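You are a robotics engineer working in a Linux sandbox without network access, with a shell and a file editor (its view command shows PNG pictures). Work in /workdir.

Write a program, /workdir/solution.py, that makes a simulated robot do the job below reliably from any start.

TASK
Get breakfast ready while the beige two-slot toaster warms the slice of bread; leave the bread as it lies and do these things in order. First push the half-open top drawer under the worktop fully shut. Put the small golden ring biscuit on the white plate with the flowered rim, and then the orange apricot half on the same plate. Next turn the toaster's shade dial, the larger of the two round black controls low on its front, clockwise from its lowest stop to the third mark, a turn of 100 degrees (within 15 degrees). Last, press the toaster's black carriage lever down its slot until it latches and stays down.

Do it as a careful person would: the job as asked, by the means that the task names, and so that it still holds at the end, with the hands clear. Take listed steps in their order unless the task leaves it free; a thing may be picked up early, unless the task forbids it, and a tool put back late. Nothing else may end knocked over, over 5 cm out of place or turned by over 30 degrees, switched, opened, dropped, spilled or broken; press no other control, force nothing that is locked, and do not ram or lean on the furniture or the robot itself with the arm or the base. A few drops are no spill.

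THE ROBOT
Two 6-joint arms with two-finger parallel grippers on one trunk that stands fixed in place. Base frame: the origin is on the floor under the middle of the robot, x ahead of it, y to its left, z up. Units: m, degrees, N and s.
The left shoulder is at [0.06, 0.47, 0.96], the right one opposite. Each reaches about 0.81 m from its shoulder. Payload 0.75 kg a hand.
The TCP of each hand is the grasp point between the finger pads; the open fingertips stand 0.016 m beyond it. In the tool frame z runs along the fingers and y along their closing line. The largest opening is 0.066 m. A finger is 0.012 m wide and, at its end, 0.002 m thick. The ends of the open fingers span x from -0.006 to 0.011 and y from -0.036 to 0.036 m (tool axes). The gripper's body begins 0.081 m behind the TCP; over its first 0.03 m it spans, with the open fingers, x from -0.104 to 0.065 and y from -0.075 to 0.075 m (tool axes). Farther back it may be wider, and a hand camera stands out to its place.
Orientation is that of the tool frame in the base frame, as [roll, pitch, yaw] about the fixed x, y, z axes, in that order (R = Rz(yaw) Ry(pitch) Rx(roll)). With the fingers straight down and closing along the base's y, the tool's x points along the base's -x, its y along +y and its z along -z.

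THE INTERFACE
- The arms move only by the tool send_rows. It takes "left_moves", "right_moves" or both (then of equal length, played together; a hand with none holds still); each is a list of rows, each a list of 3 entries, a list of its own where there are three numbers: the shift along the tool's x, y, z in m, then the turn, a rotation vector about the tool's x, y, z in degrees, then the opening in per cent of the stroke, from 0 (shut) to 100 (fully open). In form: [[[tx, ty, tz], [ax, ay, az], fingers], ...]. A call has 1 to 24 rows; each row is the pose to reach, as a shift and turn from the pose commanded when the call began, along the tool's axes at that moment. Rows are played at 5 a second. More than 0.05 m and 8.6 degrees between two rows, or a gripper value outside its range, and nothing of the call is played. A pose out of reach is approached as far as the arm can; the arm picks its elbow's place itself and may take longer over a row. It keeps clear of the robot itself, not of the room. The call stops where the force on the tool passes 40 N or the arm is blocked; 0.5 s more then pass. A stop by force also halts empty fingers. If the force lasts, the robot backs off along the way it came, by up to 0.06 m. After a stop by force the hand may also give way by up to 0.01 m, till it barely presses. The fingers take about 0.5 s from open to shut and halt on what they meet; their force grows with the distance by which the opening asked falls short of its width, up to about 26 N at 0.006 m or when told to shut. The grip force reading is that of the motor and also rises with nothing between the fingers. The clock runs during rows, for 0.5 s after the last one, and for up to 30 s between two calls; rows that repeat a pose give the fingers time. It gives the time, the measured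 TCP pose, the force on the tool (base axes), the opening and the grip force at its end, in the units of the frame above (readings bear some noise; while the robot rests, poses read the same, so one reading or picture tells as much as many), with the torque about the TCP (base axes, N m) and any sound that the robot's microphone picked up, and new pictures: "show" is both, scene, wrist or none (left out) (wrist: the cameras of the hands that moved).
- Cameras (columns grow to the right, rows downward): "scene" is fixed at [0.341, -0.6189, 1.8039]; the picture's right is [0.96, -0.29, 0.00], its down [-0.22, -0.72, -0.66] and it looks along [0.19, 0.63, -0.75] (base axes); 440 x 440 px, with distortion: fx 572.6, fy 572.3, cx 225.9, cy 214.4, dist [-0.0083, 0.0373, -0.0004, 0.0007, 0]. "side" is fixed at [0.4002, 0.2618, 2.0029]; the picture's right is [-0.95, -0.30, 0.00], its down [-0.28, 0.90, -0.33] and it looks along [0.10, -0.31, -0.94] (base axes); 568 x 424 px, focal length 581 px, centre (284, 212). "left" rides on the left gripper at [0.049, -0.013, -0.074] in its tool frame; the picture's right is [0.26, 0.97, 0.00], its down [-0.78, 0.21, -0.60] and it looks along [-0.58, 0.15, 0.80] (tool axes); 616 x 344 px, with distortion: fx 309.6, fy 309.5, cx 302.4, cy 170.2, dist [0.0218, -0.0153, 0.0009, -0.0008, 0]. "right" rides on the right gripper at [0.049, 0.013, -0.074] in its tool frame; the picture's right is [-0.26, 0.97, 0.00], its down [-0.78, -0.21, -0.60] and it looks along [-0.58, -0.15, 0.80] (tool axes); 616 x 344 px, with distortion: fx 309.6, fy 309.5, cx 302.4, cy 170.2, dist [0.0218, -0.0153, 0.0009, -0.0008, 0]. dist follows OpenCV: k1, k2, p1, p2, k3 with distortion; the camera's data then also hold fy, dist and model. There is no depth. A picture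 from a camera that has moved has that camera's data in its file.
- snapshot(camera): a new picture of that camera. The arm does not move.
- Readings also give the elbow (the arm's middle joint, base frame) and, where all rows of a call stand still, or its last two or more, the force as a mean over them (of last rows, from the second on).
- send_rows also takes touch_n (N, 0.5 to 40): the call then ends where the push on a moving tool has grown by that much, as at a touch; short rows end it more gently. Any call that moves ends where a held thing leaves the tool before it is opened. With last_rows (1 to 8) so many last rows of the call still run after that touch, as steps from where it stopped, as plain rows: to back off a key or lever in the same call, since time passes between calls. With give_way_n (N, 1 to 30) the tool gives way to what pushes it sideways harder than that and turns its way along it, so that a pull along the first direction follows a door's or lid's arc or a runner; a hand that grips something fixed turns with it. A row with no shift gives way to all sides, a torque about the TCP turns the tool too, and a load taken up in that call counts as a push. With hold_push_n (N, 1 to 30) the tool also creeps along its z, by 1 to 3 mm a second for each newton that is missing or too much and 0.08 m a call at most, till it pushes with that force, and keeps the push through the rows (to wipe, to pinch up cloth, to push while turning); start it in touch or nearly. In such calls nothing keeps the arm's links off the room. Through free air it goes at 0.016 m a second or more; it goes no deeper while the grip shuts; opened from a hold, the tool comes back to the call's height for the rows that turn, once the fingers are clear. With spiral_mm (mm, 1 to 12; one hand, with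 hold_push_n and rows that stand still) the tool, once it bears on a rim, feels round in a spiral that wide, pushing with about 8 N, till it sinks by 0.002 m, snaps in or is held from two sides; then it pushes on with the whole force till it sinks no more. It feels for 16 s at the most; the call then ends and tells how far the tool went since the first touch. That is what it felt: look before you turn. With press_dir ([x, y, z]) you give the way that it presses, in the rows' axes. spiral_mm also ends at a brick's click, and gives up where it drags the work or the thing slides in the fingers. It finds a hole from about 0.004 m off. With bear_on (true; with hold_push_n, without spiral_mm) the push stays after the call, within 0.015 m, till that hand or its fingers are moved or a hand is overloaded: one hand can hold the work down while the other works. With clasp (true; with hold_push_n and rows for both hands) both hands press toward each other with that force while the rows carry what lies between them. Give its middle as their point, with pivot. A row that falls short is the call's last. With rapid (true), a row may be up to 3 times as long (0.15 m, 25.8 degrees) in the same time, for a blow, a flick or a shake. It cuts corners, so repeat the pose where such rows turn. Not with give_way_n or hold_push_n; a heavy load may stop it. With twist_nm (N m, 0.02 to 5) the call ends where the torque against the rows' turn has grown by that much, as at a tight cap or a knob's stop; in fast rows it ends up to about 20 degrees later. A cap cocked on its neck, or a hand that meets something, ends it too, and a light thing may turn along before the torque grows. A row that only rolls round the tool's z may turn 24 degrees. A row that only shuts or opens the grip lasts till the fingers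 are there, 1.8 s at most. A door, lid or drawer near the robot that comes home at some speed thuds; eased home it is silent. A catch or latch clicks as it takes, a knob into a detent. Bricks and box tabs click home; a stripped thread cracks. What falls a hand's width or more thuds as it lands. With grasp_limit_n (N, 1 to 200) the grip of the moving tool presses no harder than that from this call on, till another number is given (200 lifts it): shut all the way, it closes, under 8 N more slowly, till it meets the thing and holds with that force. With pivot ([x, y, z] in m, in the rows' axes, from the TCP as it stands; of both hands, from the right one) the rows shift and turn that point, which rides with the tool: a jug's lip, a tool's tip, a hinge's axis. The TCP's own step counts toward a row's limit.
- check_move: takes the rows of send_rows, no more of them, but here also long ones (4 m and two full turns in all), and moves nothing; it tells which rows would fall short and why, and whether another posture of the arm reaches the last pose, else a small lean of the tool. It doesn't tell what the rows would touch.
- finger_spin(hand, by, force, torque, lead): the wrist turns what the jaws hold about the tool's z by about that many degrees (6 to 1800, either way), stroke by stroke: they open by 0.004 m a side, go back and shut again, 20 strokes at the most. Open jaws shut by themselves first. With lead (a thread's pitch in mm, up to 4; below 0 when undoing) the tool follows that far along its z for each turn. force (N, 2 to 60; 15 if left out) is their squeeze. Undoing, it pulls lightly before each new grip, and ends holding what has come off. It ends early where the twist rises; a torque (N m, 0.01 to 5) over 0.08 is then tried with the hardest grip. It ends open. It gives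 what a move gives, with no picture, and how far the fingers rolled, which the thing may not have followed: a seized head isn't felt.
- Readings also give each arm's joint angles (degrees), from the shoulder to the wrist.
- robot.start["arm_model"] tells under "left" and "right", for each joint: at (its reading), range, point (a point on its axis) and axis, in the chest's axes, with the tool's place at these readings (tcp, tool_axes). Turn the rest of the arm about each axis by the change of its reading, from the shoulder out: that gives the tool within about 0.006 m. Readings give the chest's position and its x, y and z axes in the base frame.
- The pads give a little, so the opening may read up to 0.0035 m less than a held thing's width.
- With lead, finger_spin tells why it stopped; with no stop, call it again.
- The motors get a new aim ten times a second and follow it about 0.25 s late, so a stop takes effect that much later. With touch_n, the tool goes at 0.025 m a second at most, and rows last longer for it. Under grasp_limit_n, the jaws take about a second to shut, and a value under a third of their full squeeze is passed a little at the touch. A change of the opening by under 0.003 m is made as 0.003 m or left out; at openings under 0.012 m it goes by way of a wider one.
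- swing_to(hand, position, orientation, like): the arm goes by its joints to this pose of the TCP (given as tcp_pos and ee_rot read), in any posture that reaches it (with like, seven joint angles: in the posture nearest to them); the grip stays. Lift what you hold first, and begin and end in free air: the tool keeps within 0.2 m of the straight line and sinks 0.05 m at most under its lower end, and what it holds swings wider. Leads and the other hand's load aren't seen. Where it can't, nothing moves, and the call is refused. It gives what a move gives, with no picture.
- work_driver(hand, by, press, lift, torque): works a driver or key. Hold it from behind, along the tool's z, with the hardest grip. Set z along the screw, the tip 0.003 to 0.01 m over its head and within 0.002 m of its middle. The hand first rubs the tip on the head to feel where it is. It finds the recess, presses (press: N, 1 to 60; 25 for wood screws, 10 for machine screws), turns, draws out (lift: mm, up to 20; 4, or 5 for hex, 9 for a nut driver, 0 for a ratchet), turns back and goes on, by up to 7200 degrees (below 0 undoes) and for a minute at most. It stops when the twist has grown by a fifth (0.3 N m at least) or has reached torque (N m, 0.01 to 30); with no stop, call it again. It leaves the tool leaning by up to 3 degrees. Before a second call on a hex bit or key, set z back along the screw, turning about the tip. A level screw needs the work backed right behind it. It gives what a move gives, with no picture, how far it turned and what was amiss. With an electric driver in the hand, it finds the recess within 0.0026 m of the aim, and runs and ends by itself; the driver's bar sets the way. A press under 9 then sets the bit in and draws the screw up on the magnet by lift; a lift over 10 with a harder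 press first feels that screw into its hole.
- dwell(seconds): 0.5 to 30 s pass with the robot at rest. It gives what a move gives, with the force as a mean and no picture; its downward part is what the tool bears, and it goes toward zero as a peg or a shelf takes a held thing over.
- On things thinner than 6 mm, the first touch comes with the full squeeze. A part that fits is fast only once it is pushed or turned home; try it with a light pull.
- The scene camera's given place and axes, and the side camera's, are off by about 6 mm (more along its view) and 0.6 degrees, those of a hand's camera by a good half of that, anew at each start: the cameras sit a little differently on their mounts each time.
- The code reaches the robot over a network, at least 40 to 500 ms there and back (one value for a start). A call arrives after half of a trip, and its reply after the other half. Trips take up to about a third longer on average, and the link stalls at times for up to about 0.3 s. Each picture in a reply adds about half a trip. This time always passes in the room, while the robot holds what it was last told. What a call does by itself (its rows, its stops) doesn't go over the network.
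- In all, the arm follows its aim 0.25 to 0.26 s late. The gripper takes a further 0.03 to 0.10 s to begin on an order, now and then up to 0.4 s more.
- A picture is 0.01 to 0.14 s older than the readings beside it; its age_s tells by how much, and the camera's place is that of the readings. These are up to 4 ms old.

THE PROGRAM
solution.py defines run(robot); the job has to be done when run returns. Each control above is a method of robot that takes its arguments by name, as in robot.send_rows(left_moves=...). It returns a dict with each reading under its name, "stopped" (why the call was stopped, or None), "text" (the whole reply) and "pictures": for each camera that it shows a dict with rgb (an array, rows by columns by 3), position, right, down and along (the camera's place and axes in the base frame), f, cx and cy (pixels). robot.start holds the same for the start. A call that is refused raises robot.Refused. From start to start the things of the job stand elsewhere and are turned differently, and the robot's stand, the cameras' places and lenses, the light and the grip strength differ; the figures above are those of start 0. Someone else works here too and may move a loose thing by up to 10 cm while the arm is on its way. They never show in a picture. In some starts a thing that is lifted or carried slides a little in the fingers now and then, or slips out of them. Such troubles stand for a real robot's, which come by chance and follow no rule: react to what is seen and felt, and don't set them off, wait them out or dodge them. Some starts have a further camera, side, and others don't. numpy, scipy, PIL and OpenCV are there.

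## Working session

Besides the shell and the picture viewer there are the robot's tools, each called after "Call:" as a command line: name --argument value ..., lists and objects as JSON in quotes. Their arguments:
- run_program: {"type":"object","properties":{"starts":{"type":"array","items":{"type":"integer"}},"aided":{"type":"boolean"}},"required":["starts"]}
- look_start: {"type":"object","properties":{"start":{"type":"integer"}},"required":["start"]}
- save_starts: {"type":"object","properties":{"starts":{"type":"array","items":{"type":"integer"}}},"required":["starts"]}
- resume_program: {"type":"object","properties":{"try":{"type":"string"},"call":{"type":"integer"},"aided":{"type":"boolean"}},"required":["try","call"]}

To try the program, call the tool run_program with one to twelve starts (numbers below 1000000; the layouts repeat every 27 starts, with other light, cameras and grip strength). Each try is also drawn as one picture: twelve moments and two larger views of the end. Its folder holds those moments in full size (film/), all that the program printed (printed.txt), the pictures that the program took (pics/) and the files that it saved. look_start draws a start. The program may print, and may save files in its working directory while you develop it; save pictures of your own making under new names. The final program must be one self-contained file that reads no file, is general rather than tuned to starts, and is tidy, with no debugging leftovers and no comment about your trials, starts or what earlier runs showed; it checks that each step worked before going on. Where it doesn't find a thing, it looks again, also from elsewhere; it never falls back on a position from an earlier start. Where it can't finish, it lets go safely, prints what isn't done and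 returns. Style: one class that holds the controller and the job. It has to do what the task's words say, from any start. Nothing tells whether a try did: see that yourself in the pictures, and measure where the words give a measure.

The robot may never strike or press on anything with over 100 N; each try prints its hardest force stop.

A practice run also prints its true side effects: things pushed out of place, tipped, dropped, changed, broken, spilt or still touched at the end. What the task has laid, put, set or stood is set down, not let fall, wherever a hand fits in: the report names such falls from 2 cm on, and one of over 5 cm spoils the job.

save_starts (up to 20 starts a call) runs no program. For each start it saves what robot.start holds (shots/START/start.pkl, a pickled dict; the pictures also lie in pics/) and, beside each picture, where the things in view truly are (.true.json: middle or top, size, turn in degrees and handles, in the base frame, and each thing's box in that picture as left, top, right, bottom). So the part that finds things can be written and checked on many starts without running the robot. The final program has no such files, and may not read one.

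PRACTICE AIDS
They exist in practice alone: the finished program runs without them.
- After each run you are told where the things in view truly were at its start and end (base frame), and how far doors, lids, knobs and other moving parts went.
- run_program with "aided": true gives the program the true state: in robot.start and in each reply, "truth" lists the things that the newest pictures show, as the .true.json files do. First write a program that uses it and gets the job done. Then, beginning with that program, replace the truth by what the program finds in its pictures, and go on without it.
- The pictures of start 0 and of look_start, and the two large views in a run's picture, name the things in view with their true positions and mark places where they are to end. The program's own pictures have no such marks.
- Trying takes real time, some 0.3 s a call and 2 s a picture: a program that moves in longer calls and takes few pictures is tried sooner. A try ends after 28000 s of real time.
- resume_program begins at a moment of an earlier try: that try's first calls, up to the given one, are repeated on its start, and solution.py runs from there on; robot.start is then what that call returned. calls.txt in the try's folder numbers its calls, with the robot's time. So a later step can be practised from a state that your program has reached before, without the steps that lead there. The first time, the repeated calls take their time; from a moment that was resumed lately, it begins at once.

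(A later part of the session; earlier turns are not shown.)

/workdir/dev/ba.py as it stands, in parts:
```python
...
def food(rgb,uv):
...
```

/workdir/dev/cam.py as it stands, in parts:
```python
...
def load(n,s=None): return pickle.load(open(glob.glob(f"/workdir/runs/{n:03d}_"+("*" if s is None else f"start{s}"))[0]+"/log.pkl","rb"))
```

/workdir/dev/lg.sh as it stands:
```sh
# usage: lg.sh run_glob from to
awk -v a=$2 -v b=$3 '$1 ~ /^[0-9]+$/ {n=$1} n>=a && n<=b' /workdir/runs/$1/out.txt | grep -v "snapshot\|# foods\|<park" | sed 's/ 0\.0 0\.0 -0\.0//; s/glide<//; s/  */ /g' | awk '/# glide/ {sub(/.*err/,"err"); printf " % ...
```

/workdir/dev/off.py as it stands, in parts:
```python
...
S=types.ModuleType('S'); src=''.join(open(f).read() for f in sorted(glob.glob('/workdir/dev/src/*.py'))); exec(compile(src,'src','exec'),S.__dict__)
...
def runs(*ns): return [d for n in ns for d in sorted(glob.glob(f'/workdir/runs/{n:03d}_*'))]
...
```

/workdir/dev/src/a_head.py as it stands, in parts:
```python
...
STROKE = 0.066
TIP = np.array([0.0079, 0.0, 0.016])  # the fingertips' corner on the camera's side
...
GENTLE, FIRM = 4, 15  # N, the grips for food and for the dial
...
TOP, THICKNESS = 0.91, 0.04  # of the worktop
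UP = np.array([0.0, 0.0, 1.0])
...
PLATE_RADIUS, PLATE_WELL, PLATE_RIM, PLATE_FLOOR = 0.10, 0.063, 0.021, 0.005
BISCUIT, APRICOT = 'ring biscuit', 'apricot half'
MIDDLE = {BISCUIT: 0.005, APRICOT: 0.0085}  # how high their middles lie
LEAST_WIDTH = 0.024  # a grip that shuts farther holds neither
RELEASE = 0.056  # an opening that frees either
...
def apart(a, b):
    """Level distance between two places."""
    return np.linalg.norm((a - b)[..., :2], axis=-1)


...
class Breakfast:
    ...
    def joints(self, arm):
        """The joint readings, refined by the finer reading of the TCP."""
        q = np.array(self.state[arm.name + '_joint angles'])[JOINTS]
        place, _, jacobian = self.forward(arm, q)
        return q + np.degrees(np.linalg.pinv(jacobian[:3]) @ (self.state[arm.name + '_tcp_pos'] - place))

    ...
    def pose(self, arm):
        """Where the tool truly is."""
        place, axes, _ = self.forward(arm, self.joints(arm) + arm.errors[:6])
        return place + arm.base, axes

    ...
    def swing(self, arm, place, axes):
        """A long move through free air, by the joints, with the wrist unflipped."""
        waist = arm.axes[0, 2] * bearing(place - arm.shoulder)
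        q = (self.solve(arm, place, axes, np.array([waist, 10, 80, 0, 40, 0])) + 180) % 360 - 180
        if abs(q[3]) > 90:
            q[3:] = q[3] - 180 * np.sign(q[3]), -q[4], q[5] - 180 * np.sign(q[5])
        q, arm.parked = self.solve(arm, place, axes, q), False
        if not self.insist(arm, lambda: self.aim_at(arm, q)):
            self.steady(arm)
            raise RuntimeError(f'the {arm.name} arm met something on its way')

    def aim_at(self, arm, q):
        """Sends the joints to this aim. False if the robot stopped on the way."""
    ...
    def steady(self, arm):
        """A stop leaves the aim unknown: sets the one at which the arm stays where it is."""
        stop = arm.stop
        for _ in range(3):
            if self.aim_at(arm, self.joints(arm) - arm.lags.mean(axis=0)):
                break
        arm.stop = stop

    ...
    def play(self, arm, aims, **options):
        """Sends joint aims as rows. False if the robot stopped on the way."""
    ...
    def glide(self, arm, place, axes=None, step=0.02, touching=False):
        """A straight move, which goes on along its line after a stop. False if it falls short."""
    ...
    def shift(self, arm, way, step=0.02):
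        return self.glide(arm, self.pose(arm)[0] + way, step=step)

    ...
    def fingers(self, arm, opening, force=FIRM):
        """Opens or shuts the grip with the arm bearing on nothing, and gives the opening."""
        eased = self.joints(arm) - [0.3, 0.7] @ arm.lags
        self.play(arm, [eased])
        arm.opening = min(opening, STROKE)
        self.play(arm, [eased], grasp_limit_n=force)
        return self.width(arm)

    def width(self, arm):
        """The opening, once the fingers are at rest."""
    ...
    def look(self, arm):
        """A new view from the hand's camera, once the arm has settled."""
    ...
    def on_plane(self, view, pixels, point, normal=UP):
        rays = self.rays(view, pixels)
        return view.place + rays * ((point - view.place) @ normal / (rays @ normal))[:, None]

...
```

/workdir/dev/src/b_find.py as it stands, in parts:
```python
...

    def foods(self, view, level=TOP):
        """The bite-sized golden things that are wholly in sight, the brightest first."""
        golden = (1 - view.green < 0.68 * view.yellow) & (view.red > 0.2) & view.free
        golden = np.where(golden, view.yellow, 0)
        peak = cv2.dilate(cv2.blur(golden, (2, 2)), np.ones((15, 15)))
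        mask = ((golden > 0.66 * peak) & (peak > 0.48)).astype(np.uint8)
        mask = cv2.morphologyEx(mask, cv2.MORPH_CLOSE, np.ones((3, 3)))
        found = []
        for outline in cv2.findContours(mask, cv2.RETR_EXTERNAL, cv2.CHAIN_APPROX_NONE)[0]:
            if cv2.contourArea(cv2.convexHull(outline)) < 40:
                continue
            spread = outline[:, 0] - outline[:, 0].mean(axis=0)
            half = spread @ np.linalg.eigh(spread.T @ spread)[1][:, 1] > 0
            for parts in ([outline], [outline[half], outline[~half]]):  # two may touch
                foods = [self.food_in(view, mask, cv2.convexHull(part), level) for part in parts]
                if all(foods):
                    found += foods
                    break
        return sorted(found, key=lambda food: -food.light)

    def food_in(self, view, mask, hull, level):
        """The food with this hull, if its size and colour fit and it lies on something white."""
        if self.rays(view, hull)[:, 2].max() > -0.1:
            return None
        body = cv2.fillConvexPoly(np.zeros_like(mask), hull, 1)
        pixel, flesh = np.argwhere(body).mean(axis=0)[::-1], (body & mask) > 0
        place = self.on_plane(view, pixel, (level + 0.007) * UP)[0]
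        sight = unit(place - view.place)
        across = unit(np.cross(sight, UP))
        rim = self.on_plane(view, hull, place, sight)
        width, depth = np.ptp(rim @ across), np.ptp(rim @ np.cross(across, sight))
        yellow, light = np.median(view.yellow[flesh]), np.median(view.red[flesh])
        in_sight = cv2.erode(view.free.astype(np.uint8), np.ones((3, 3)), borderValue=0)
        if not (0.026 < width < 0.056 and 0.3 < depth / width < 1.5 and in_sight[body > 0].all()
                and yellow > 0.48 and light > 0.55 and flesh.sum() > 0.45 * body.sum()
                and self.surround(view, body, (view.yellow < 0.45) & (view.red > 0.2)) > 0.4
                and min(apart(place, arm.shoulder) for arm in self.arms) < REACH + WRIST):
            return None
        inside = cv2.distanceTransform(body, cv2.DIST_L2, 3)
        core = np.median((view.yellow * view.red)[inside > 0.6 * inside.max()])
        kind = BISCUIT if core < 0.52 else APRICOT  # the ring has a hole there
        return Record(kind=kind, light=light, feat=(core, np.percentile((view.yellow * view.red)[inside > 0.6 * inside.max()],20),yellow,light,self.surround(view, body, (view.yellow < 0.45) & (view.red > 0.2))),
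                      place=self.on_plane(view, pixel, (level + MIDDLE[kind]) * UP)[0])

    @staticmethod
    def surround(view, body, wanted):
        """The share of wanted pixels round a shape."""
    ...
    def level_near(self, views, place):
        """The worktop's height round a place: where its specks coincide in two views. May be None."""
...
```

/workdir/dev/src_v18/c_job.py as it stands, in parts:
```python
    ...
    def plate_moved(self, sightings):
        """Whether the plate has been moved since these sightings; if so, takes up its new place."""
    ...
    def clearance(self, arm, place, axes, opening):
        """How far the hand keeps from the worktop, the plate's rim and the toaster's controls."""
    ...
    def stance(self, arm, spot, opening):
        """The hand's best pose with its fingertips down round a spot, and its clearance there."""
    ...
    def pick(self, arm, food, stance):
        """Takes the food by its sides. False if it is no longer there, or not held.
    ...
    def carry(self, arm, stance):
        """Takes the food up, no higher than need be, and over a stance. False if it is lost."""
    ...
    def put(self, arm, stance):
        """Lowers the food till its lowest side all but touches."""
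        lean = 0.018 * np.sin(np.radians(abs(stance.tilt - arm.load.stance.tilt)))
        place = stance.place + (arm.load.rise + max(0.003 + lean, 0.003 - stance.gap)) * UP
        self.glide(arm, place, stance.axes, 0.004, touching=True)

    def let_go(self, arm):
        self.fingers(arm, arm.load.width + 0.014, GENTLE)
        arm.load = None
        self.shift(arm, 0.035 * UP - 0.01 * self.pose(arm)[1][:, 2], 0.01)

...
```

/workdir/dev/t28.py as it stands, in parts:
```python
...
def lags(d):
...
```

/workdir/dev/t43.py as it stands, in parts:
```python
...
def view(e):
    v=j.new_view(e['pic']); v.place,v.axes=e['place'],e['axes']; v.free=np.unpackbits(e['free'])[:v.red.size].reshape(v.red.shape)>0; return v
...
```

```bash
cd /workdir; cat dev/src/c_job.py; cat dev/hook.py; cat dev/mk.sh
```

```text
    # ---- The drawer

    def find_drawer(self):
        """The arm that sees a handle stand out from under the worktop, and that handle."""
        for attempt in range(3):
            for arm in (self.right, self.left):
                views = arm.views if attempt == 0 else self.survey(arm, SURVEY[1:7], attempt)
                handle = self.handle_in(views, self.edge - 0.25, self.edge - 0.015)
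                if handle is not None:
                    return arm, handle
        raise RuntimeError('no open drawer is in sight')

    def shut_drawer(self):
        """Pushes the drawer's front with the shut fingers, just above its handle."""
        arm, handle = self.find_drawer()
        for patience in (2, 3, 4):
            axes = hand_axes(-10 * arm.side, 72)
            place = np.array([handle[0] - 0.02, handle[1], TOP - 0.082])
            self.swing(arm, place - 0.1 * AHEAD + 0.04 * UP, axes)
            self.fingers(arm, 0)
            self.glide(arm, place, axes)
            home = self.press(arm, (self.edge + 0.045 - place[0]) * AHEAD, patience)
            self.park(arm)
            views = self.survey(arm, SURVEY[2:6])
            now = self.handle_in(views, handle[0] - 0.02, self.edge + 0.04)
            if now is not None:
                handle = now
            if home and (now is None or now[0] > self.edge - 0.015):
                return
        raise RuntimeError('the drawer does not click shut')

    # ---- The food

    def overview(self, kind):
        """Roughly finds the plate and a food, by the fixed cameras or else by the hands'."""
        def views():
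            for camera in self.fixed_cameras:
                yield self.snapshot(camera)
            for arm, variant in product(self.arms, (0, 1)):
                yield from self.survey(arm, SURVEY[4:], variant)

        plate, food, others = None, None, []
        for view in views():
            if plate is None:
                plate = self.plate_in(view, (self.edge + 0.12) * AHEAD, 0.35)
            if food is None:
                seen = self.foods(view)
                food = next((f.place for f in seen if f.kind == kind), None)
                others = [f.place for f in seen if f.kind != kind]
            if plate is not None and food is not None:
                self.plate, self.taken = plate, [other - plate for other in others]
                return food
        raise RuntimeError(f'the {"plate" if plate is None else kind} is not in sight')

    def plate_sightings(self):
        """Where each fixed camera that can see the plate has it."""
        found = {camera: self.plate_in(self.snapshot(camera), self.plate, 0.15) for camera in self.fixed_cameras}
        return {camera: plate for camera, plate in found.items() if plate is not None}

    def plate_moved(self, sightings):
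        """Whether the plate has been moved since these sightings; if so, takes up its new place."""
        now = self.plate_sightings()
        shifts = [now[camera] - sightings[camera] for camera in now if camera in sightings]
        if not shifts or min(map(np.linalg.norm, shifts)) < 0.01:
            return False
        self.plate = self.plate + shifts[0]
        sightings.update({camera: plate + shifts[0] for camera, plate in sightings.items()})
        return True

    def clearance(self, arm, place, axes, opening):
        """How far the hand keeps from the worktop, the plate's rim and the toaster's controls."""
        half = np.vstack([BODY, FINGER + [0, opening / 2, 0]])
        points = place + np.stack([half, half * [1, -1, 1]], axis=1) @ axes.T
        body, heights, out = points[:len(BODY)], points[..., 2] - TOP, apart(points, self.plate)
        worktop = np.maximum(self.edge - body[..., 0], body[..., 2] - TOP)
        rim = np.maximum(out - PLATE_RADIUS, heights - np.interp(
            out, [PLATE_WELL, PLATE_RADIUS], [PLATE_FLOOR, PLATE_RIM]))[out > PLATE_WELL]
        local = points - self.toaster.dial
        toaster = np.maximum(-local @ self.toaster.inward - np.where(heights > 0.1, 0.025, 0.008),
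                             np.abs(local @ np.cross(UP, self.toaster.inward) - 0.03) - 0.08)
        return min(worktop.min(), rim.min(), toaster.min())

    def stance(self, arm, spot, opening):
        """The hand's best pose with its fingertips down round a spot, and its clearance there."""
        best = Record(merit=-1, gap=-1)
        for swerve, tilt in product(range(-30, 31, 10), range(35, 68, 2)):
            heading = bearing(spot - arm.shoulder) + swerve
            axes = hand_axes(heading, tilt)
            place = spot + np.interp(tilt, [35, 60], [0.001, 0.007]) * toward(heading) - axes @ TIP
            if not self.excess(arm, place + 0.02 * UP, axes).any():
                gap = self.clearance(arm, place, axes, opening)
                merit = min(gap, 0.01) - 0.0001 * (tilt + abs(swerve))
                if merit > best.merit:
                    best = Record(spot=spot, place=place, axes=axes, heading=heading, tilt=tilt,
                                  gap=gap, merit=merit)
        return best

    def plate_stance(self, arm, origin):
        """The best stance in the plate's well, clear of other food and near where this one comes from."""
        stances = [Record(merit=-1, gap=-1)]
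        for radius, heading in product((0.032, 0.044), range(0, 360, 20)):
            spot = np.r_[self.plate[:2], TOP + PLATE_FLOOR] + radius * toward(heading)
            if all(apart(spot, self.plate + taken) > 0.062 for taken in self.taken):
                stances.append(self.stance(arm, spot, RELEASE))
                stances[-1].merit -= 0.3 * radius + 0.1 * apart(spot, origin)
        return max(stances, key=lambda stance: stance.merit)

    def relay_stance(self, arm):
        """The best stance at a spot beside the plate round which the other hand can take the food."""
        other = self.left if arm is self.right else self.right
        stances = [Record(merit=-1, gap=-1)]
        for inset, aside in product((0.028, 0.04), np.arange(0.1, 0.2, 0.01)):
            spot = np.array([self.edge + inset, self.plate[1] + arm.side * aside, TOP])
            if apart(spot, self.plate) > PLATE_RADIUS + 0.04:
                both = [self.stance(other, spot + error, STROKE)
                        for error in ((0, 0.02, 0), (0, -0.02, 0), (0.008, 0, 0))]
                both.append(self.stance(arm, spot, RELEASE))
                both[-1].gap, both[-1].merit = min(s.gap for s in both), min(s.merit for s in both)
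                stances.append(both[-1])
        return max(stances, key=lambda stance: stance.merit)

    def goal(self, arm, origin):
        """Where this hand is to set a food down: on the plate, else beside it. May be None."""
        onto = self.plate_stance(arm, origin)
        if onto.gap < -0.002:
            beside = self.relay_stance(arm)
            if beside.gap > 0.004:
                return beside
        return onto if onto.gap > -0.012 else None

    def sight_plate(self, arm):
        """Finds the plate exactly with this arm's camera."""
        for swerve in (0, 15, -15):
            heading = bearing(self.plate - arm.shoulder) + swerve
            plate = self.plate_in(self.look_at(arm, self.plate, heading, 0.3, 42, 25), self.plate, 0.12)
            if plate is not None:
                return plate
        return None

    def sight_food(self, arm, kind, rough):
        """The food's exact place on the surface under it, from two views side by side; or None."""
        heading = bearing(rough - arm.shoulder)
        views = [self.look_at(arm, rough, heading, 0.2, 44, 28, arm.side * aside) for aside in (-0.07, 0.015)]
        level = self.level_near(views, rough) or TOP
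        seen = [food.place for view in views for food in self.foods(view, level)
                if food.kind == kind and apart(food.place, rough) < 0.13]
        if not seen or apart(seen[0], seen[-1]) > 0.01:
            return None
        return np.r_[np.mean(seen, axis=0)[:2], level]

    def pick(self, arm, food, stance):
        """Takes the food by its sides. False if it is no longer there, or not held.

        The fingertips go down till they touch the worktop, which also tells its exact height.
        """
        place, axes = stance.place + (food[2] - TOP) * UP, stance.axes
        hover = hand_axes(stance.heading, min(stance.tilt, 50))
        self.glide(arm, place - 0.045 * toward(stance.heading) + 0.035 * UP + (axes - hover) @ TIP, hover)
        seen = [other.place - food for other in self.foods(self.look(arm), food[2])]
        miss = min(seen, key=np.linalg.norm, default=np.ones(3))
        across = miss @ axes[:, 1]
        if abs(across) > 0.007 or np.linalg.norm(miss[:2]) > 0.018:
            return False
        place = place + across * axes[:, 1]
        if not (self.glide(arm, place + 0.012 * UP, axes, 0.012)
                and self.glide(arm, place - 0.003 * UP, axes, 0.004, touching=True)):
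            return False
        width = self.fingers(arm, 0, GENTLE)
        if width < LEAST_WIDTH:
            self.fingers(arm, STROKE)
            return False
        arm.load = Record(width=width, rise=self.pose(arm)[0][2] - stance.place[2], stance=stance)
        return True

    def carry(self, arm, stance):
        """Takes the food up, no higher than need be, and over a stance. False if it is lost."""
        start, start_axes = self.pose(arm)
        over_rim = apart(np.linspace(start, stance.spot), self.plate).min() < PLATE_RADIUS + 0.04
        level = (TOP + arm.load.rise + 0.012 + over_rim * PLATE_RIM) * UP
        for place, axes, step in ((start, start_axes, 0.01), (stance.place, stance.axes, 0.015)):
            if not (self.glide(arm, (place * [1, 1, 0]) + level - (axes @ TIP) * UP, axes, step)
                    and self.width(arm) > LEAST_WIDTH):
                return False
        return True

    def put(self, arm, stance):
        """Lowers the food till its lowest side all but touches."""
        lean = 0.018 * np.sin(np.radians(abs(stance.tilt - arm.load.stance.tilt)))
        place = stance.place + (arm.load.rise + max(0.003 + lean, 0.003 - stance.gap)) * UP
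        self.glide(arm, place, stance.axes, 0.004, touching=True)

    def let_go(self, arm):
        self.fingers(arm, arm.load.width + 0.014, GENTLE)
        arm.load = None
        self.shift(arm, 0.035 * UP - 0.01 * self.pose(arm)[1][:, 2], 0.01)

    def move_food(self, arm, kind, rough):
        """One try to bring the food onto the plate, or nearer. False if this arm can't get at it."""
        ahead = toward(bearing(rough - arm.shoulder))
        if self.stance(arm, np.r_[rough[:2], TOP] - 0.015 * ahead, STROKE).gap < 0:
            return False
        sightings, plate = self.plate_sightings(), self.sight_plate(arm)
        if plate is None:
            return True
        bias, self.plate = (plate - self.plate) * [1, 1, 0], plate
        food = self.sight_food(arm, kind, rough + bias)
        if food is None or self.plate_moved(sightings):
            return True
        grasp, goal = self.stance(arm, np.r_[food[:2], TOP], STROKE), self.goal(arm, food)
        if grasp.gap < 0.004 or goal is None:
            return False
        if self.pick(arm, food, grasp):
            while self.carry(arm, goal):
                if goal is grasp or not self.plate_moved(sightings):
                    self.put(arm, goal)
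                    break
                goal = self.goal(arm, food) or grasp
            self.let_go(arm)
        return True

    def serve(self, kind):
        """Puts a food on the plate, by way of the other hand if need be."""
        for _ in range(10):
            rough = self.overview(kind)
            if apart(rough, self.plate) < PLATE_WELL:
                return
            for arm in sorted(self.arms, key=lambda arm: apart(arm.shoulder, self.plate)):
                tried = self.move_food(arm, kind, rough)
                self.park(arm)
                if tried:
                    break
        raise RuntimeError(f'the {kind} did not get onto the plate')

    # ---- The toaster

    def find_toaster(self):
        """Roughly finds the toaster's controls, and so the arm that is to work them."""
        for attempt in range(3):
            for arm in (self.right, self.left):
                self.toaster = self.toaster_in(arm.views if attempt == 0 else self.survey(arm, SURVEY[3:], attempt))
                if self.toaster:
                    return min(self.arms, key=lambda arm: apart(arm.shoulder, self.toaster.dial))
        raise RuntimeError('the toaster is not in sight')

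    def front_view(self, arm, swerve, steepness, height=0.05):
        front = self.toaster.dial + 0.02 * np.cross(UP, self.toaster.inward) + height * UP
        return self.look_at(arm, front, bearing(self.toaster.inward) + swerve, 0.23, steepness, 42)

    def sight_toaster(self, arm):
        """Finds the toaster's controls exactly, from close by."""
        for steepness in (15, 22, 10):
            toaster = self.toaster_in([self.front_view(arm, -arm.side * swerve, steepness)
                                       for swerve in (25, 10, -5)])
            if toaster:
                self.toaster = toaster
                return
        raise RuntimeError("the toaster's controls are not in sight")

    def dial_pose(self, standoff, roll=0):
        """The pose with the fingertips round the dial, drawn back and rolled about the dial's axis."""
        inward, spin = self.toaster.inward, turn(roll * self.toaster.inward)
        return (self.toaster.dial + spin @ (0.006 * UP - (0.013 + standoff) * inward),
                spin @ hand_axes(bearing(inward), 57))

    def read_dial(self, arm):
        """Faces the dial from close by, takes its place anew and gives where its mark points."""
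        for standoff in (0.04, 0.06, 0.05):
            self.glide(arm, *self.dial_pose(standoff))
            view = self.look(arm)
            for knob in self.knobs_in(view):
                place = self.on_plane(view, knob.pixel, self.toaster.dial, self.toaster.inward)[0]
                if np.linalg.norm(place - self.toaster.dial) < 0.015:
                    self.toaster.dial = place
                    angle = self.pointer_in(view, knob)
                    if angle is not None:
                        return (angle + 55) % 360 - 55
            self.sight_toaster(arm)
        raise RuntimeError("the dial's mark cannot be seen")

    def set_dial(self):
        """Turns the dial in short strokes, reading its mark after each."""
        arm = self.toaster_arm
        self.sight_toaster(arm)
        self.swing(arm, *self.dial_pose(0.08))
        for _ in range(9):
            missing = SHADE - self.read_dial(arm)
            if abs(missing) < 5:
                return
            stroke = missing / np.ceil(abs(missing) / 40)
            rolls = np.linspace(-stroke / 2, stroke / 2, 9) + 0.08 * abs(stroke) * arm.side
            self.fingers(arm, 2 * DIAL_WIDTH)
            self.glide(arm, *self.dial_pose(0.02, rolls[0]))
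            if self.glide(arm, *self.dial_pose(0, rolls[0]), step=0.006):
                if self.fingers(arm, 0, FIRM) > 0.7 * DIAL_WIDTH:
                    self.follow(arm, [self.dial_pose(0, roll) for roll in rolls[1:]], touching=True)
                self.fingers(arm, 2 * DIAL_WIDTH)
            self.shift(arm, -0.025 * self.toaster.inward, 0.01)
            self.fingers(arm, STROKE)
        raise RuntimeError('the dial does not come to its mark')

    def sight_paddle(self, arm):
        for swerve, steepness in ((0, 5), (12, 12), (-10, 0), (20, 5)):
            paddle = self.paddle_in(self.front_view(arm, -arm.side * swerve, steepness, 0.08))
            if paddle is not None:
                return paddle
        raise RuntimeError('the lever is not in sight')

    def press_lever(self):
        """Pushes the paddle down with the shut fingertips till it stays down."""
        arm = self.toaster_arm
        raised = None
        for patience in (2, 4, 6, 6):
            self.sight_toaster(arm)
            paddle, inward = self.sight_paddle(arm), self.toaster.inward
            raised = paddle[2] if raised is None else raised
            if raised - paddle[2] > 0.055:
                return
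            axes = hand_axes(bearing(inward) - 15 * arm.side, 62)
            place = paddle + 0.005 * inward + 0.022 * UP - axes @ TIP
            self.swing(arm, place - 0.08 * inward, axes)
            self.fingers(arm, 0)
            self.glide(arm, place, axes, 0.015)
            self.press(arm, -0.11 * UP, patience)
            self.shift(arm, 0.012 * UP, 0.006)
            self.shift(arm, 0.02 * UP - 0.08 * inward)
            self.fingers(arm, STROKE)
        raise RuntimeError('the lever does not stay down')

    # ---- The job

    def prepare(self):
        for arm in self.arms:
            self.calibrate(arm)
        self.align()
        self.toaster_arm = self.find_toaster()

    def clear_hands(self):
        for arm in self.arms:
            try:
                if arm.load:
                    self.let_go(arm)
                self.park(arm)
            except (RuntimeError, self.robot.Refused) as trouble:
                print(f'The {arm.name} hand is not back in its place: {trouble}')

    def work(self):
        steps = {'shutting the drawer': self.shut_drawer,
                 'the biscuit onto the plate': lambda: self.serve(BISCUIT),
                 'the apricot onto the plate': lambda: self.serve(APRICOT),
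                 'setting the dial': self.set_dial,
                 'pressing the lever': self.press_lever}
        try:
            self.prepare()
            for name in list(steps):
                steps[name]()
                del steps[name]
        except (RuntimeError, self.robot.Refused) as trouble:
            print(f'Stopped: {trouble}. Not done: {", ".join(steps)}.')
        self.clear_hands()
        if not steps:
            print('Breakfast is ready.')


def run(robot):
    Breakfast(robot).work()

import pickle as _pk, time as _tm, traceback as _tb
np.set_printoptions(suppress=True,linewidth=200)
class Spy:
    def __init__(s,robot):
        s._r=robot; s.start=robot.start; s.Refused=robot.Refused; s.log=[('start',{},robot.start,None)]; s.job=None; s.out=open('out.txt','w')
    def __getattr__(s,name):
        f=getattr(s._r,name)
        def call(**kw):
            import sys
            fr=sys._getframe(1); tags=[]
            while fr and fr.f_code.co_name not in('run','work'): tags+=[n for n in[fr.f_code.co_name] if n not in('_follow2','g','play','follow','<lambda>','serve','move_food','prepare','move','insist','aim_at')]; fr=fr.f_back
            rep=f(**kw); j=s.job
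            s.log.append((name,kw,rep,(tags,{a.name:(a.errors.copy(),a.aim.copy(),a.base.copy()) for a in j.arms})))
            h=kw.get('hand') or ('left' if 'left_moves' in kw else 'right' if 'right_moves' in kw else None)
            if h:
                a=getattr(j,h); q=np.array(rep[h+'_joint angles'])[JOINTS]; p,R,_=j.forward(a,q+a.errors[:6]); p=p+a.base
                extra=[l[:90] for l in rep['text'].split('\n') if not l.startswith(('left','right','chest','time','stops so'))]
                if rep['stopped']: extra=['STOP '+rep['stopped'].replace('the force on the tool passed its limit at','F').replace(' (the readings are from after the stop); the commanded pose is now the measured one','').replace('stopped','')[:160]]
                tr=[t['now'] for t in rep.get('truth',[]) if t['name'] in('toaster lever','toaster browning dial','top right sink run drawer')]
                tr+=[t['name'][:4]+str((np.array(t['centre'])*1e3).round().astype(int))+'/%d'%t.get('tilt',0) for t in rep.get('truth',[]) if (t['name'] in MIDDLE and np.linalg.norm(p-t['centre'])<.06 or 'floral' in t['name'] and 'let_go' in tags)]
                print(len(s.log)-1,h[0],'<'.join(tags),(p*1e3).round(1),'tilt',round(np.degrees(np.arccos(-R[2,2])),1),'F',np.round(rep[h+'_force']),'w',rep[h+'_gripper_width'],rep[h+'_finger_force'],*tr,*extra,file=s.out)
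            elif name!='dwell': print(len(s.log)-1,name,kw,'<'.join(tags),file=s.out)
            return rep
        return call
def dbg(*a): print('   #',*[np.round(x,4) if isinstance(x,(np.ndarray,float)) else x for x in a],file=SPY.out)
def _fmt(x):
    if isinstance(x,Record): return '{'+' '.join(k+'='+_fmt(v) for k,v in vars(x).items() if k in('kind','place','gap','dial','inward','name'))+(' h%.0f t%.0f'%(bearing(x.axes[:,2]),np.degrees(np.arccos(-x.axes[2,2]))) if hasattr(x,'gap') and hasattr(x,'axes') else '')+'}'
    if isinstance(x,(list,tuple)): return '['+' '.join(map(_fmt,x))+']'
    if isinstance(x,(np.ndarray,float)): return str(np.round(x,4))
    return str(x)
def _wrap(name):
    f=getattr(Breakfast,name)
    def g(s,*a,**k):
        import sys
        r=f(s,*a,**k)
        if sys._getframe(1).f_code.co_name not in('plate_stance','relay_stance'): print('   #',name,_fmt(r),*(['goal',(a[1]*1e3).round(1),'err',((s.pose(a[0])[0]-a[1])*1e3).round(1)] if name=='glide' else []),file=SPY.out)
        return r
    setattr(Breakfast,name,g)
for _n in 'glide press handle_in edge_in toaster_in overview stance plate_stance relay_stance sight_plate sight_food level_near foods read_dial paddle_in pick plate_sightings carry'.split(): _wrap(_n)
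_follow=Breakfast.follow; TRACK=[]
def _follow2(s,arm,poses,touching=False):
    lags=arm.lags.copy(); q0=s.joints(arm); r=_follow(s,arm,poses,touching); q=s.joints(arm)
    TRACK.append((len(SPY.log)-1,arm.name,touching or not r,lags,q0,s.solve(arm,*poses[-1],q),q,arm.aim.copy(),len(poses))); return r
Breakfast.follow=_follow2
def experiment(job): job.work()
def run(robot):
    global SPY
    SPY=Spy(robot); SPY.job=job=Breakfast(SPY)
    try: experiment(job)
    except Exception: print(_tb.format_exc()[-200:]); _tb.print_exc(file=SPY.out)
    finally:
        SPY.out.close(); _pk.dump(TRACK,open('track.pkl','wb')); _pk.dump(SPY.log,open('log.pkl','wb'))
cd /workdir; cat dev/src/*.py dev/hook.py > solution.py; python3 -c "import solution"; rm -rf __pycache__
```

```bash
cd /workdir; cat dev/t43.py; cat dev/t40.py; cat dev/t45.py; cat dev/lf.sh
```

```text
from off import *
import collections
FV=pickle.load(open('FV.pkl','rb')); L=pickle.load(open(runs(20)[0]+'/log.pkl','rb')); j=S.Breakfast(Fake(L))
def view(e):
    v=j.new_view(e['pic']); v.place,v.axes=e['place'],e['axes']; v.free=np.unpackbits(e['free'])[:v.red.size].reshape(v.red.shape)>0; return v
if __name__=='__main__':
  C=collections.Counter(); bad=collections.defaultdict(list); F=collections.defaultdict(list)
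  for n,e in enumerate(FV):
    v=view(e); fs=j.foods(v); key=(e['cam'] if e['cam'] in('scene','side') else 'hand',e['tag']); used=set()
    for k,c in e['truth'].items():
        ring=c+0.024*np.array([[1,0,0],[-1,0,0],[0,1,0],[0,-1,0],[0,0,0],[0,0,.4]])
        m=[i for i,f in enumerate(fs) if S.apart(f.place,c)<(0.04 if key[0]!='hand' else .025)]; m=sorted(m,key=lambda i:S.apart(fs[i].place,c))[:1]; used|=set(m)
        if not np.isfinite(j.sample(v,v.red,ring[None])).all() or c[2]>.93: continue
        r='miss' if not m else 'ok' if fs[m[0]].kind==k else 'wrong'
        C[key+(k[:4],r)]+=1
        if m: F[key+(k[:4],)].append([S.apart(fs[m[0]].place,c)*1e3]+list(getattr(fs[m[0]],'feat',[])))
        if r!='ok': bad[key+(k[:4],r)].append(f"{n}:{e['run'][-7:]}/{e['i']}")
    for i,f in enumerate(fs):
        if i not in used: C[key+('-','false')]+=1; bad[key+('-','false')].append(f"{n}:{e['run'][-7:]}/{e['i']}{f.place[:2].round(2)}")
  for k in sorted(C):
    if k[3]=='ok': x=np.array(F[k[:3]]); print(k,C[k],x.min(0).round(2),np.median(x,0).round(2),x.max(0).round(2))
    else: print('    ',k[2:],k[:2],C[k],*bad[k][:6])
from off import *
import collections
R=collections.defaultdict(list)
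for d in runs(*map(int,sys.argv[1:])):
    L=pickle.load(open(d+'/log.pkl','rb')); j=S.Breakfast(Fake(L)); last={}
    prev=None
    for i,(nm,kw,rep,info) in enumerate(L):
        if nm=='snapshot' or info is None: continue
        h=kw.get('hand') or ('left' if 'left_moves' in kw else 'right' if 'right_moves' in kw else None)
        j.state=rep
        if h and info[0][0]=='fingers' and h in last:
            a=getattr(j,h); q=j.joints(a); ph='ease' if 'grasp_limit_n' not in kw else 'shut' if kw[h+'_moves'][0][2]==0 else 'open'
            R[(info[0][1],ph)].append((d[-7:],i,(np.array(rep[h+'_tcp_pos'])-last[h][0])*1e3,q-last[h][1],q-info[1][h][1]))
        for a in j.arms: last[a.name]=(np.array(rep[a.name+'_tcp_pos']),j.joints(a))
for k,v in sorted(R.items()):
    z=np.array([x[2][2] for x in v]); print(k,len(v),'dz mean %.1f sd %.1f min %.1f max %.1f'%(z.mean(),z.std(),z.min(),z.max()),'dq',np.mean([x[3] for x in v],0).round(2)[[1,2,4]],np.std([x[3] for x in v],0).round(2)[[1,2,4]])
    if k[0] in('pick','set_dial','let_go'):
        for x in v:
            if abs(x[2][2])>3.4: print('     ',x[0],x[1],x[2].round(1),x[3].round(1),x[4].round(1))
from off import *
# things that move with no hand near; held things that shift in the hand
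for d in runs(*map(int,sys.argv[1:])):
    L=pickle.load(open(d+'/log.pkl','rb')); last={}; ev=[]
    for i,(nm,kw,rep,info) in enumerate(L):
        if 'left_tcp_pos' in rep: st=rep
        if rep.get('stopped') and 'passed its limit' not in rep['stopped']: ev.append(f"{i} {info[0][-3:]} {rep['stopped'][-70:-40]}")
        for t in rep.get('truth',[]):
            if 'drawer' in t['name'] or 'lever' in t['name']: continue
            c=np.array(t['centre']); near=min(np.linalg.norm(c-st[h+'_tcp_pos']) for h in('left','right'))
            if t['name'] in last and np.linalg.norm(c-last[t['name']][0])>.006 and (min(near,last[t['name']][1])>.04 or t['name'] not in S.MIDDLE): ev.append(f"{i} {info[0][-2:]} {t['name'][:7]} {last[t['name']][0]}->{c}")
            last[t['name']]=(c,near)
    print(d[-8:],*ev,sep=' | ')
# usage: lf.sh run from to : only the food part, compact
sh /workdir/dev/lg.sh $1 ${2:-0} ${3:-9999} 400 | grep -v "plate_sightings\|width<\|look_at\|level_near\|# stance\|calibrate\|shut_drawer\|set_dial\|press_lever\|survey\|read_dial\|toaster_in\|paddle_in\|edge_in\|handle_in\|# press" | sed 's/ 0\.000[0-9] 0\.0 -0\.0//; s/ 0\.0 0\.0 -0\.0//; s/ flor\[[^]]*\]\/0//; s/ tilt / t/' | cut -c1-${4:-150}
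```

```bash
cd /workdir/dev; cat > t45.py <<'E'
from off import *
# things that move with no hand near
for d in runs(*map(int,sys.argv[1:])):
    L=pickle.load(open(d+'/log.pkl','rb')); last={}; ev=[]
    for i,(nm,kw,rep,info) in enumerate(L):
        if 'left_tcp_pos' in rep: st=rep
        if rep.get('stopped') and 'passed its limit' not in rep['stopped']: ev.append(f"{i} {info[0][-2:]} {rep['stopped'][-70:-40]}")
        names=[t['name'] for t in rep.get('truth',[]) if t['centre'][2]>.9]
        for t in rep.get('truth',[]):
            if 'drawer' in t['name'] or 'lever' in t['name'] or t['centre'][2]<.9 or names.count(t['name'])>1: continue
            c=np.array(t['centre']); near=min(np.linalg.norm(c-st[h+'_tcp_pos']) for h in('left','right'))
            if t['name'] in last and np.linalg.norm(c-last[t['name']][0])>.006 and (min(near,last[t['name']][1])>.05 or t['name'] not in S.MIDDLE): ev.append(f"{i} {info[0][-2:]} {t['name'][:9]} {last[t['name']][0]}->{c}")
            last[t['name']]=(c,near)
    print((d[-8:]+' %d '%len(ev)+' | '.join(ev))[:420])
E
python3 t45.py 20 21 | head -30
```

```text
0_start2 0 
_start10 1 188 ['fingers', 'pick'] e held thing left the tool; th
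_start11 0 
_start12 0 
_start13 0 
_start14 0 
_start15 0 
_start16 1 245 ['fingers', 'set_dial'] e held thing left the tool; th
1_start5 0 
1_start6 0 
1_start7 0 
1_start8 0 
1_start9 0 
```

```bash
cd /workdir/dev; cp -r src src_v21; python3 - <<'E'
import re
def sub(f,a,b,n=1):
    s=open(f).read(); assert s.count(a)>=1,(f,a); 
    if n==1: assert s.count(a)==1,(f,a,s.count(a))
    open(f,'w').write(s.replace(a,b))
A,B,C='src/a_head.py','src/b_find.py','src/c_job.py'
sub(B,"def foods(self, view, level=TOP):","def foods(self, view):")
sub(B,"cv2.convexHull(part), level)","cv2.convexHull(part))")
sub(B,"def food_in(self, view, mask, hull, level):","def food_in(self, view, mask, hull):")
sub(B,"(level + 0.007) * UP","(TOP + 0.007) * UP")
s=open(B).read()
i=s.index("        core = np.median("); j=s.index("    @staticmethod\n    def surround")
s=s[:i]+'''        core = np.percentile((view.yellow * view.red)[inside > 0.6 * inside.max()], 20)
        kind = BISCUIT if core < 0.48 else APRICOT  # the ring has its hole there
        return Record(kind=kind, light=light, pixel=pixel, place=place)

    def food_near(self, view, kind, spot, radius):
        """Where the food nearest to a spot lies on that spot's surface, or None."""
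        middle = MIDDLE[kind] * UP
        seen = [self.on_plane(view, food.pixel, spot + middle)[0] - middle for food in self.foods(view)]
        return min((place for place in seen if apart(place, spot) < radius),
                   key=lambda place: apart(place, spot), default=None)

'''+s[j:]
open(B,'w').write(s)

sub(A,'''        """A stop leaves the aim unknown: sets the one at which the arm stays where it is."""
        stop = arm.stop
        for _ in range(3):
            if self.aim_at(arm, self.joints(arm) - arm.lags.mean(axis=0)):''','''        """Sets the aim at which the arm stays where it is and bears on nothing."""
        stop = arm.stop
        for _ in range(3):
            if self.aim_at(arm, self.joints(arm) - [0.4, 0.6] @ arm.lags):''')
sub(A,'''        eased = self.joints(arm) - [0.3, 0.7] @ arm.lags
        self.play(arm, [eased])
        arm.opening = min(opening, STROKE)
        self.play(arm, [eased], grasp_limit_n=force)
''','''        self.steady(arm)
        arm.opening = min(opening, STROKE)
        self.play(arm, [arm.aim], grasp_limit_n=force)
''')
sub(C,'''        level = self.level_near(views, rough) or TOP
        seen = [food.place for view in views for food in self.foods(view, level)
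                if food.kind == kind and apart(food.place, rough) < 0.13]
        if not seen or apart(seen[0], seen[-1]) > 0.01:
            return None
        return np.r_[np.mean(seen, axis=0)[:2], level]
''','''        spot = np.r_[rough[:2], self.level_near(views, rough) or TOP]
        seen = [self.food_near(view, kind, spot, 0.05) for view in views]
        seen = [place for place in seen if place is not None]
        return np.mean(seen, axis=0) if seen and apart(seen[0], seen[-1]) < 0.01 else None
''')
sub(C,"def pick(self, arm, food, stance):","def pick(self, arm, kind, food, stance):")
sub(C,"self.pick(arm, food, grasp)","self.pick(arm, kind, food, grasp)")
sub(C,'''        seen = [other.place - food for other in self.foods(self.look(arm), food[2])]
        miss = min(seen, key=np.linalg.norm, default=np.ones(3))
        across = miss @ axes[:, 1]
        if abs(across) > 0.007 or np.linalg.norm(miss[:2]) > 0.018:
            return False
        place = place + across * axes[:, 1]
''','''        seen = self.food_near(self.look(arm), kind, food, 0.018)
        if seen is None or abs(across := (seen - food) @ axes[:, 1]) > 0.007:
            return False
        place = place + across * axes[:, 1]
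''')
sub(C,'''        arm.load = Record(width=width, rise=self.pose(arm)[0][2] - stance.place[2], stance=stance)''','''        arm.load = Record(width=width, rise=self.pose(arm)[0][2] - stance.place[2])''')
sub(C,"(0.006 * UP - (0.013","(0.0075 * UP - (0.013")
E
sed -n '/def put/,/def move_food/p' src/c_job.py; sh lf.sh 021_start10 175 200 170
```

```text
    def put(self, arm, stance):
        """Lowers the food till its lowest side all but touches."""
        lean = 0.018 * np.sin(np.radians(abs(stance.tilt - arm.load.stance.tilt)))
        place = stance.place + (arm.load.rise + max(0.003 + lean, 0.003 - stance.gap)) * UP
        self.glide(arm, place, stance.axes, 0.004, touching=True)

    def let_go(self, arm):
        self.fingers(arm, arm.load.width + 0.014, GENTLE)
        arm.load = None
        self.shift(arm, 0.035 * UP - 0.01 * self.pose(arm)[1][:, 2], 0.01)

    def move_food(self, arm, kind, rough):

 # sight_food [ 0.6032 -0.0638 0.9115]
 # plate_stance {place=[0.6553 0.072 0.9321] gap=0.0106 h-44 t43}
182 l pick [565.4 -38.1 958.2] t49.7 F [ 4. -4. 7.] w 0.0659 0.1 apri[600 -65 918]/0 err [-0.5 0.1 -4.7]
185 l pick [600.8 -62.1 935.1] t58.7 F [-22. 23. 1.] w 0.0659 0.0 apri[600 -65 918]/0 err [ 0.2 0.1 -3.1]
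186 l pick [601.8 -63.6 928.2] t59.9 F [ 13. -16. 10.] w 0.0655 0.0 apri[600 -65 918]/0 err [ 1.2 -1.3 4.5]
187 l fingers<pick [602.7 -63.6 934.9] t60.2 F [-15. 18. -2.] w 0.0659 0.1 apri[600 -65 918]/0
188 l fingers<pick [604.7 -64.4 941. ] t61.4 F [ 15. -17. 2.] w 0.0107 1.2 apri[597 -62 918]/0 STOP in row 1 (left hand): the held thing left the tool; the commanded pose
189 l steady<fingers<pick [605.1 -63.6 941.7] t61.3 F [ 11. -13. 2.] w 0.0 5.2 apri[596 -61 918]/0
190 l fingers<pick [604.9 -63.7 941.7] t61.2 F [-7. 7. -4.] w 0.0 5.0 apri[596 -61 918]/0
191 l fingers<pick [605.1 -63.4 943. ] t61.1 F [-12. 15. -4.] w 0.0659 0.0 apri[596 -61 918]/0
 # pick False err [ 0. 0. -1.7]
 # overview [ 0.5933 -0.0618 0.9185]
 # sight_plate [0.6624 0.102 0.931 ]
```

```bash
cd /workdir/dev; python3 - <<'E'
def sub(f,a,b):
    s=open(f).read(); assert s.count(a)==1,(f,a,s.count(a))
    open(f,'w').write(s.replace(a,b))
C='src/c_job.py'
s=open(C).read()
i=s.index("    def put(self"); j=s.index("    def move_food")
s=s[:i]+'''    def put(self, arm, place, axes):
        """Lowers the food from this pose till it all but touches, frees it and rises."""
        tip = place + axes @ TIP
        ground = np.interp(apart(tip, self.plate), *PLATE_PROFILE)
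        place = place + (TOP + ground - tip[2]) * UP
        place[2] += arm.load.rise + 0.003 + max(0, -self.clearance(arm, place, axes, RELEASE))
        for _ in range(2):
            if self.width(arm) > LEAST_WIDTH and self.pose(arm)[0][2] > place[2] + 0.003:
                self.glide(arm, place, axes, 0.004, touching=True)
        self.fingers(arm, arm.load.width + 0.014, GENTLE)
        arm.load = None
        self.shift(arm, 0.035 * UP - 0.01 * axes[:, 2], 0.01)

'''+s[j:]
open(C,'w').write(s)
sub(C,'''            while self.carry(arm, goal):
                if goal is grasp or not self.plate_moved(sightings):
                    self.put(arm, goal)
                    break
                goal = self.goal(arm, food) or grasp
            self.let_go(arm)
''','''            while (there := self.carry(arm, goal)) and goal is not grasp and self.plate_moved(sightings):
                goal = self.goal(arm, food) or grasp
            self.put(arm, *((goal.place, goal.axes) if there else self.pose(arm)))
''')
sub(C,'''                    self.let_go(arm)
                self.park''','''                    self.put(arm, *self.pose(arm))
                self.park''')
sub(C,'''        rim = np.maximum(out - PLATE_RADIUS, heights - np.interp(
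            out, [PLATE_WELL, PLATE_RADIUS], [PLATE_FLOOR, PLATE_RIM]))[out > PLATE_WELL]
''','''        rim = np.maximum(out - PLATE_RADIUS, heights - np.interp(out, *PLATE_PROFILE))[out > PLATE_WELL]
''')
sub('src/a_head.py','''BISCUIT, APRICOT =''','''PLATE_PROFILE = [PLATE_WELL, PLATE_RADIUS, 0.115, 0.12], [PLATE_FLOOR, PLATE_RIM, PLATE_RIM, 0]
BISCUIT, APRICOT =''')
sub(C,"if apart(rough, self.plate) < PLATE_WELL:","if apart(rough, self.plate) < PLATE_RADIUS - 0.015:")
E
sh mk.sh; time python3 t43.py | cut -c1-200
```

```text
     ('apri', 'miss') ('hand', 'calibrate') 1 496:_start6/47
('hand', 'calibrate', 'apri', 'ok') 29 [0.42] [2.77] [5.21]
     ('ring', 'miss') ('hand', 'calibrate') 1 181:start20/23
('hand', 'calibrate', 'ring', 'ok') 65 [0.5] [4.99] [12.44]
('hand', 'pick', 'apri', 'ok') 40 [0.19] [3.98] [9.87]
     ('apri', 'wrong') ('hand', 'pick') 1 190:start20/147
('hand', 'pick', 'ring', 'ok') 24 [2.77] [6.73] [13.81]
     ('apri', 'miss') ('hand', 'sight_food') 1 447:start16/161
('hand', 'sight_food', 'apri', 'ok') 65 [0.28] [2.98] [8.18]
     ('apri', 'wrong') ('hand', 'sight_food') 41 9:_start0/139 12:_start0/190 74:_start2/292 78:_start2/324 79:_start2/327 137:_start4/177
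     ('ring', 'miss') ('hand', 'sight_food') 1 259:start11/102
('hand', 'sight_food', 'ring', 'ok') 47 [0.95] [5.02] [11.5]
('hand', 'sight_plate', 'apri', 'ok') 19 [0.66] [3.64] [5.61]
     ('apri', 'wrong') ('hand', 'sight_plate') 2 405:start15/258 408:start15/272
     ('ring', 'miss') ('hand', 'sight_plate') 1 431:start16/100
('hand', 'sight_plate', 'ring', 'ok') 64 [0.6] [2.93] [10.22]
('scene', 'overview', 'apri', 'ok') 152 [1.66] [11.67] [36.91]
('scene', 'overview', 'ring', 'ok') 152 [1.21] [12.53] [38.59]
('side', 'overview', 'apri', 'ok') 42 [1.9] [6.15] [18.09]
('side', 'overview', 'ring', 'ok') 42 [0.46] [5.18] [14.47]
real	0m16.447s
user	0m15.842s
sys	0m0.944s
```

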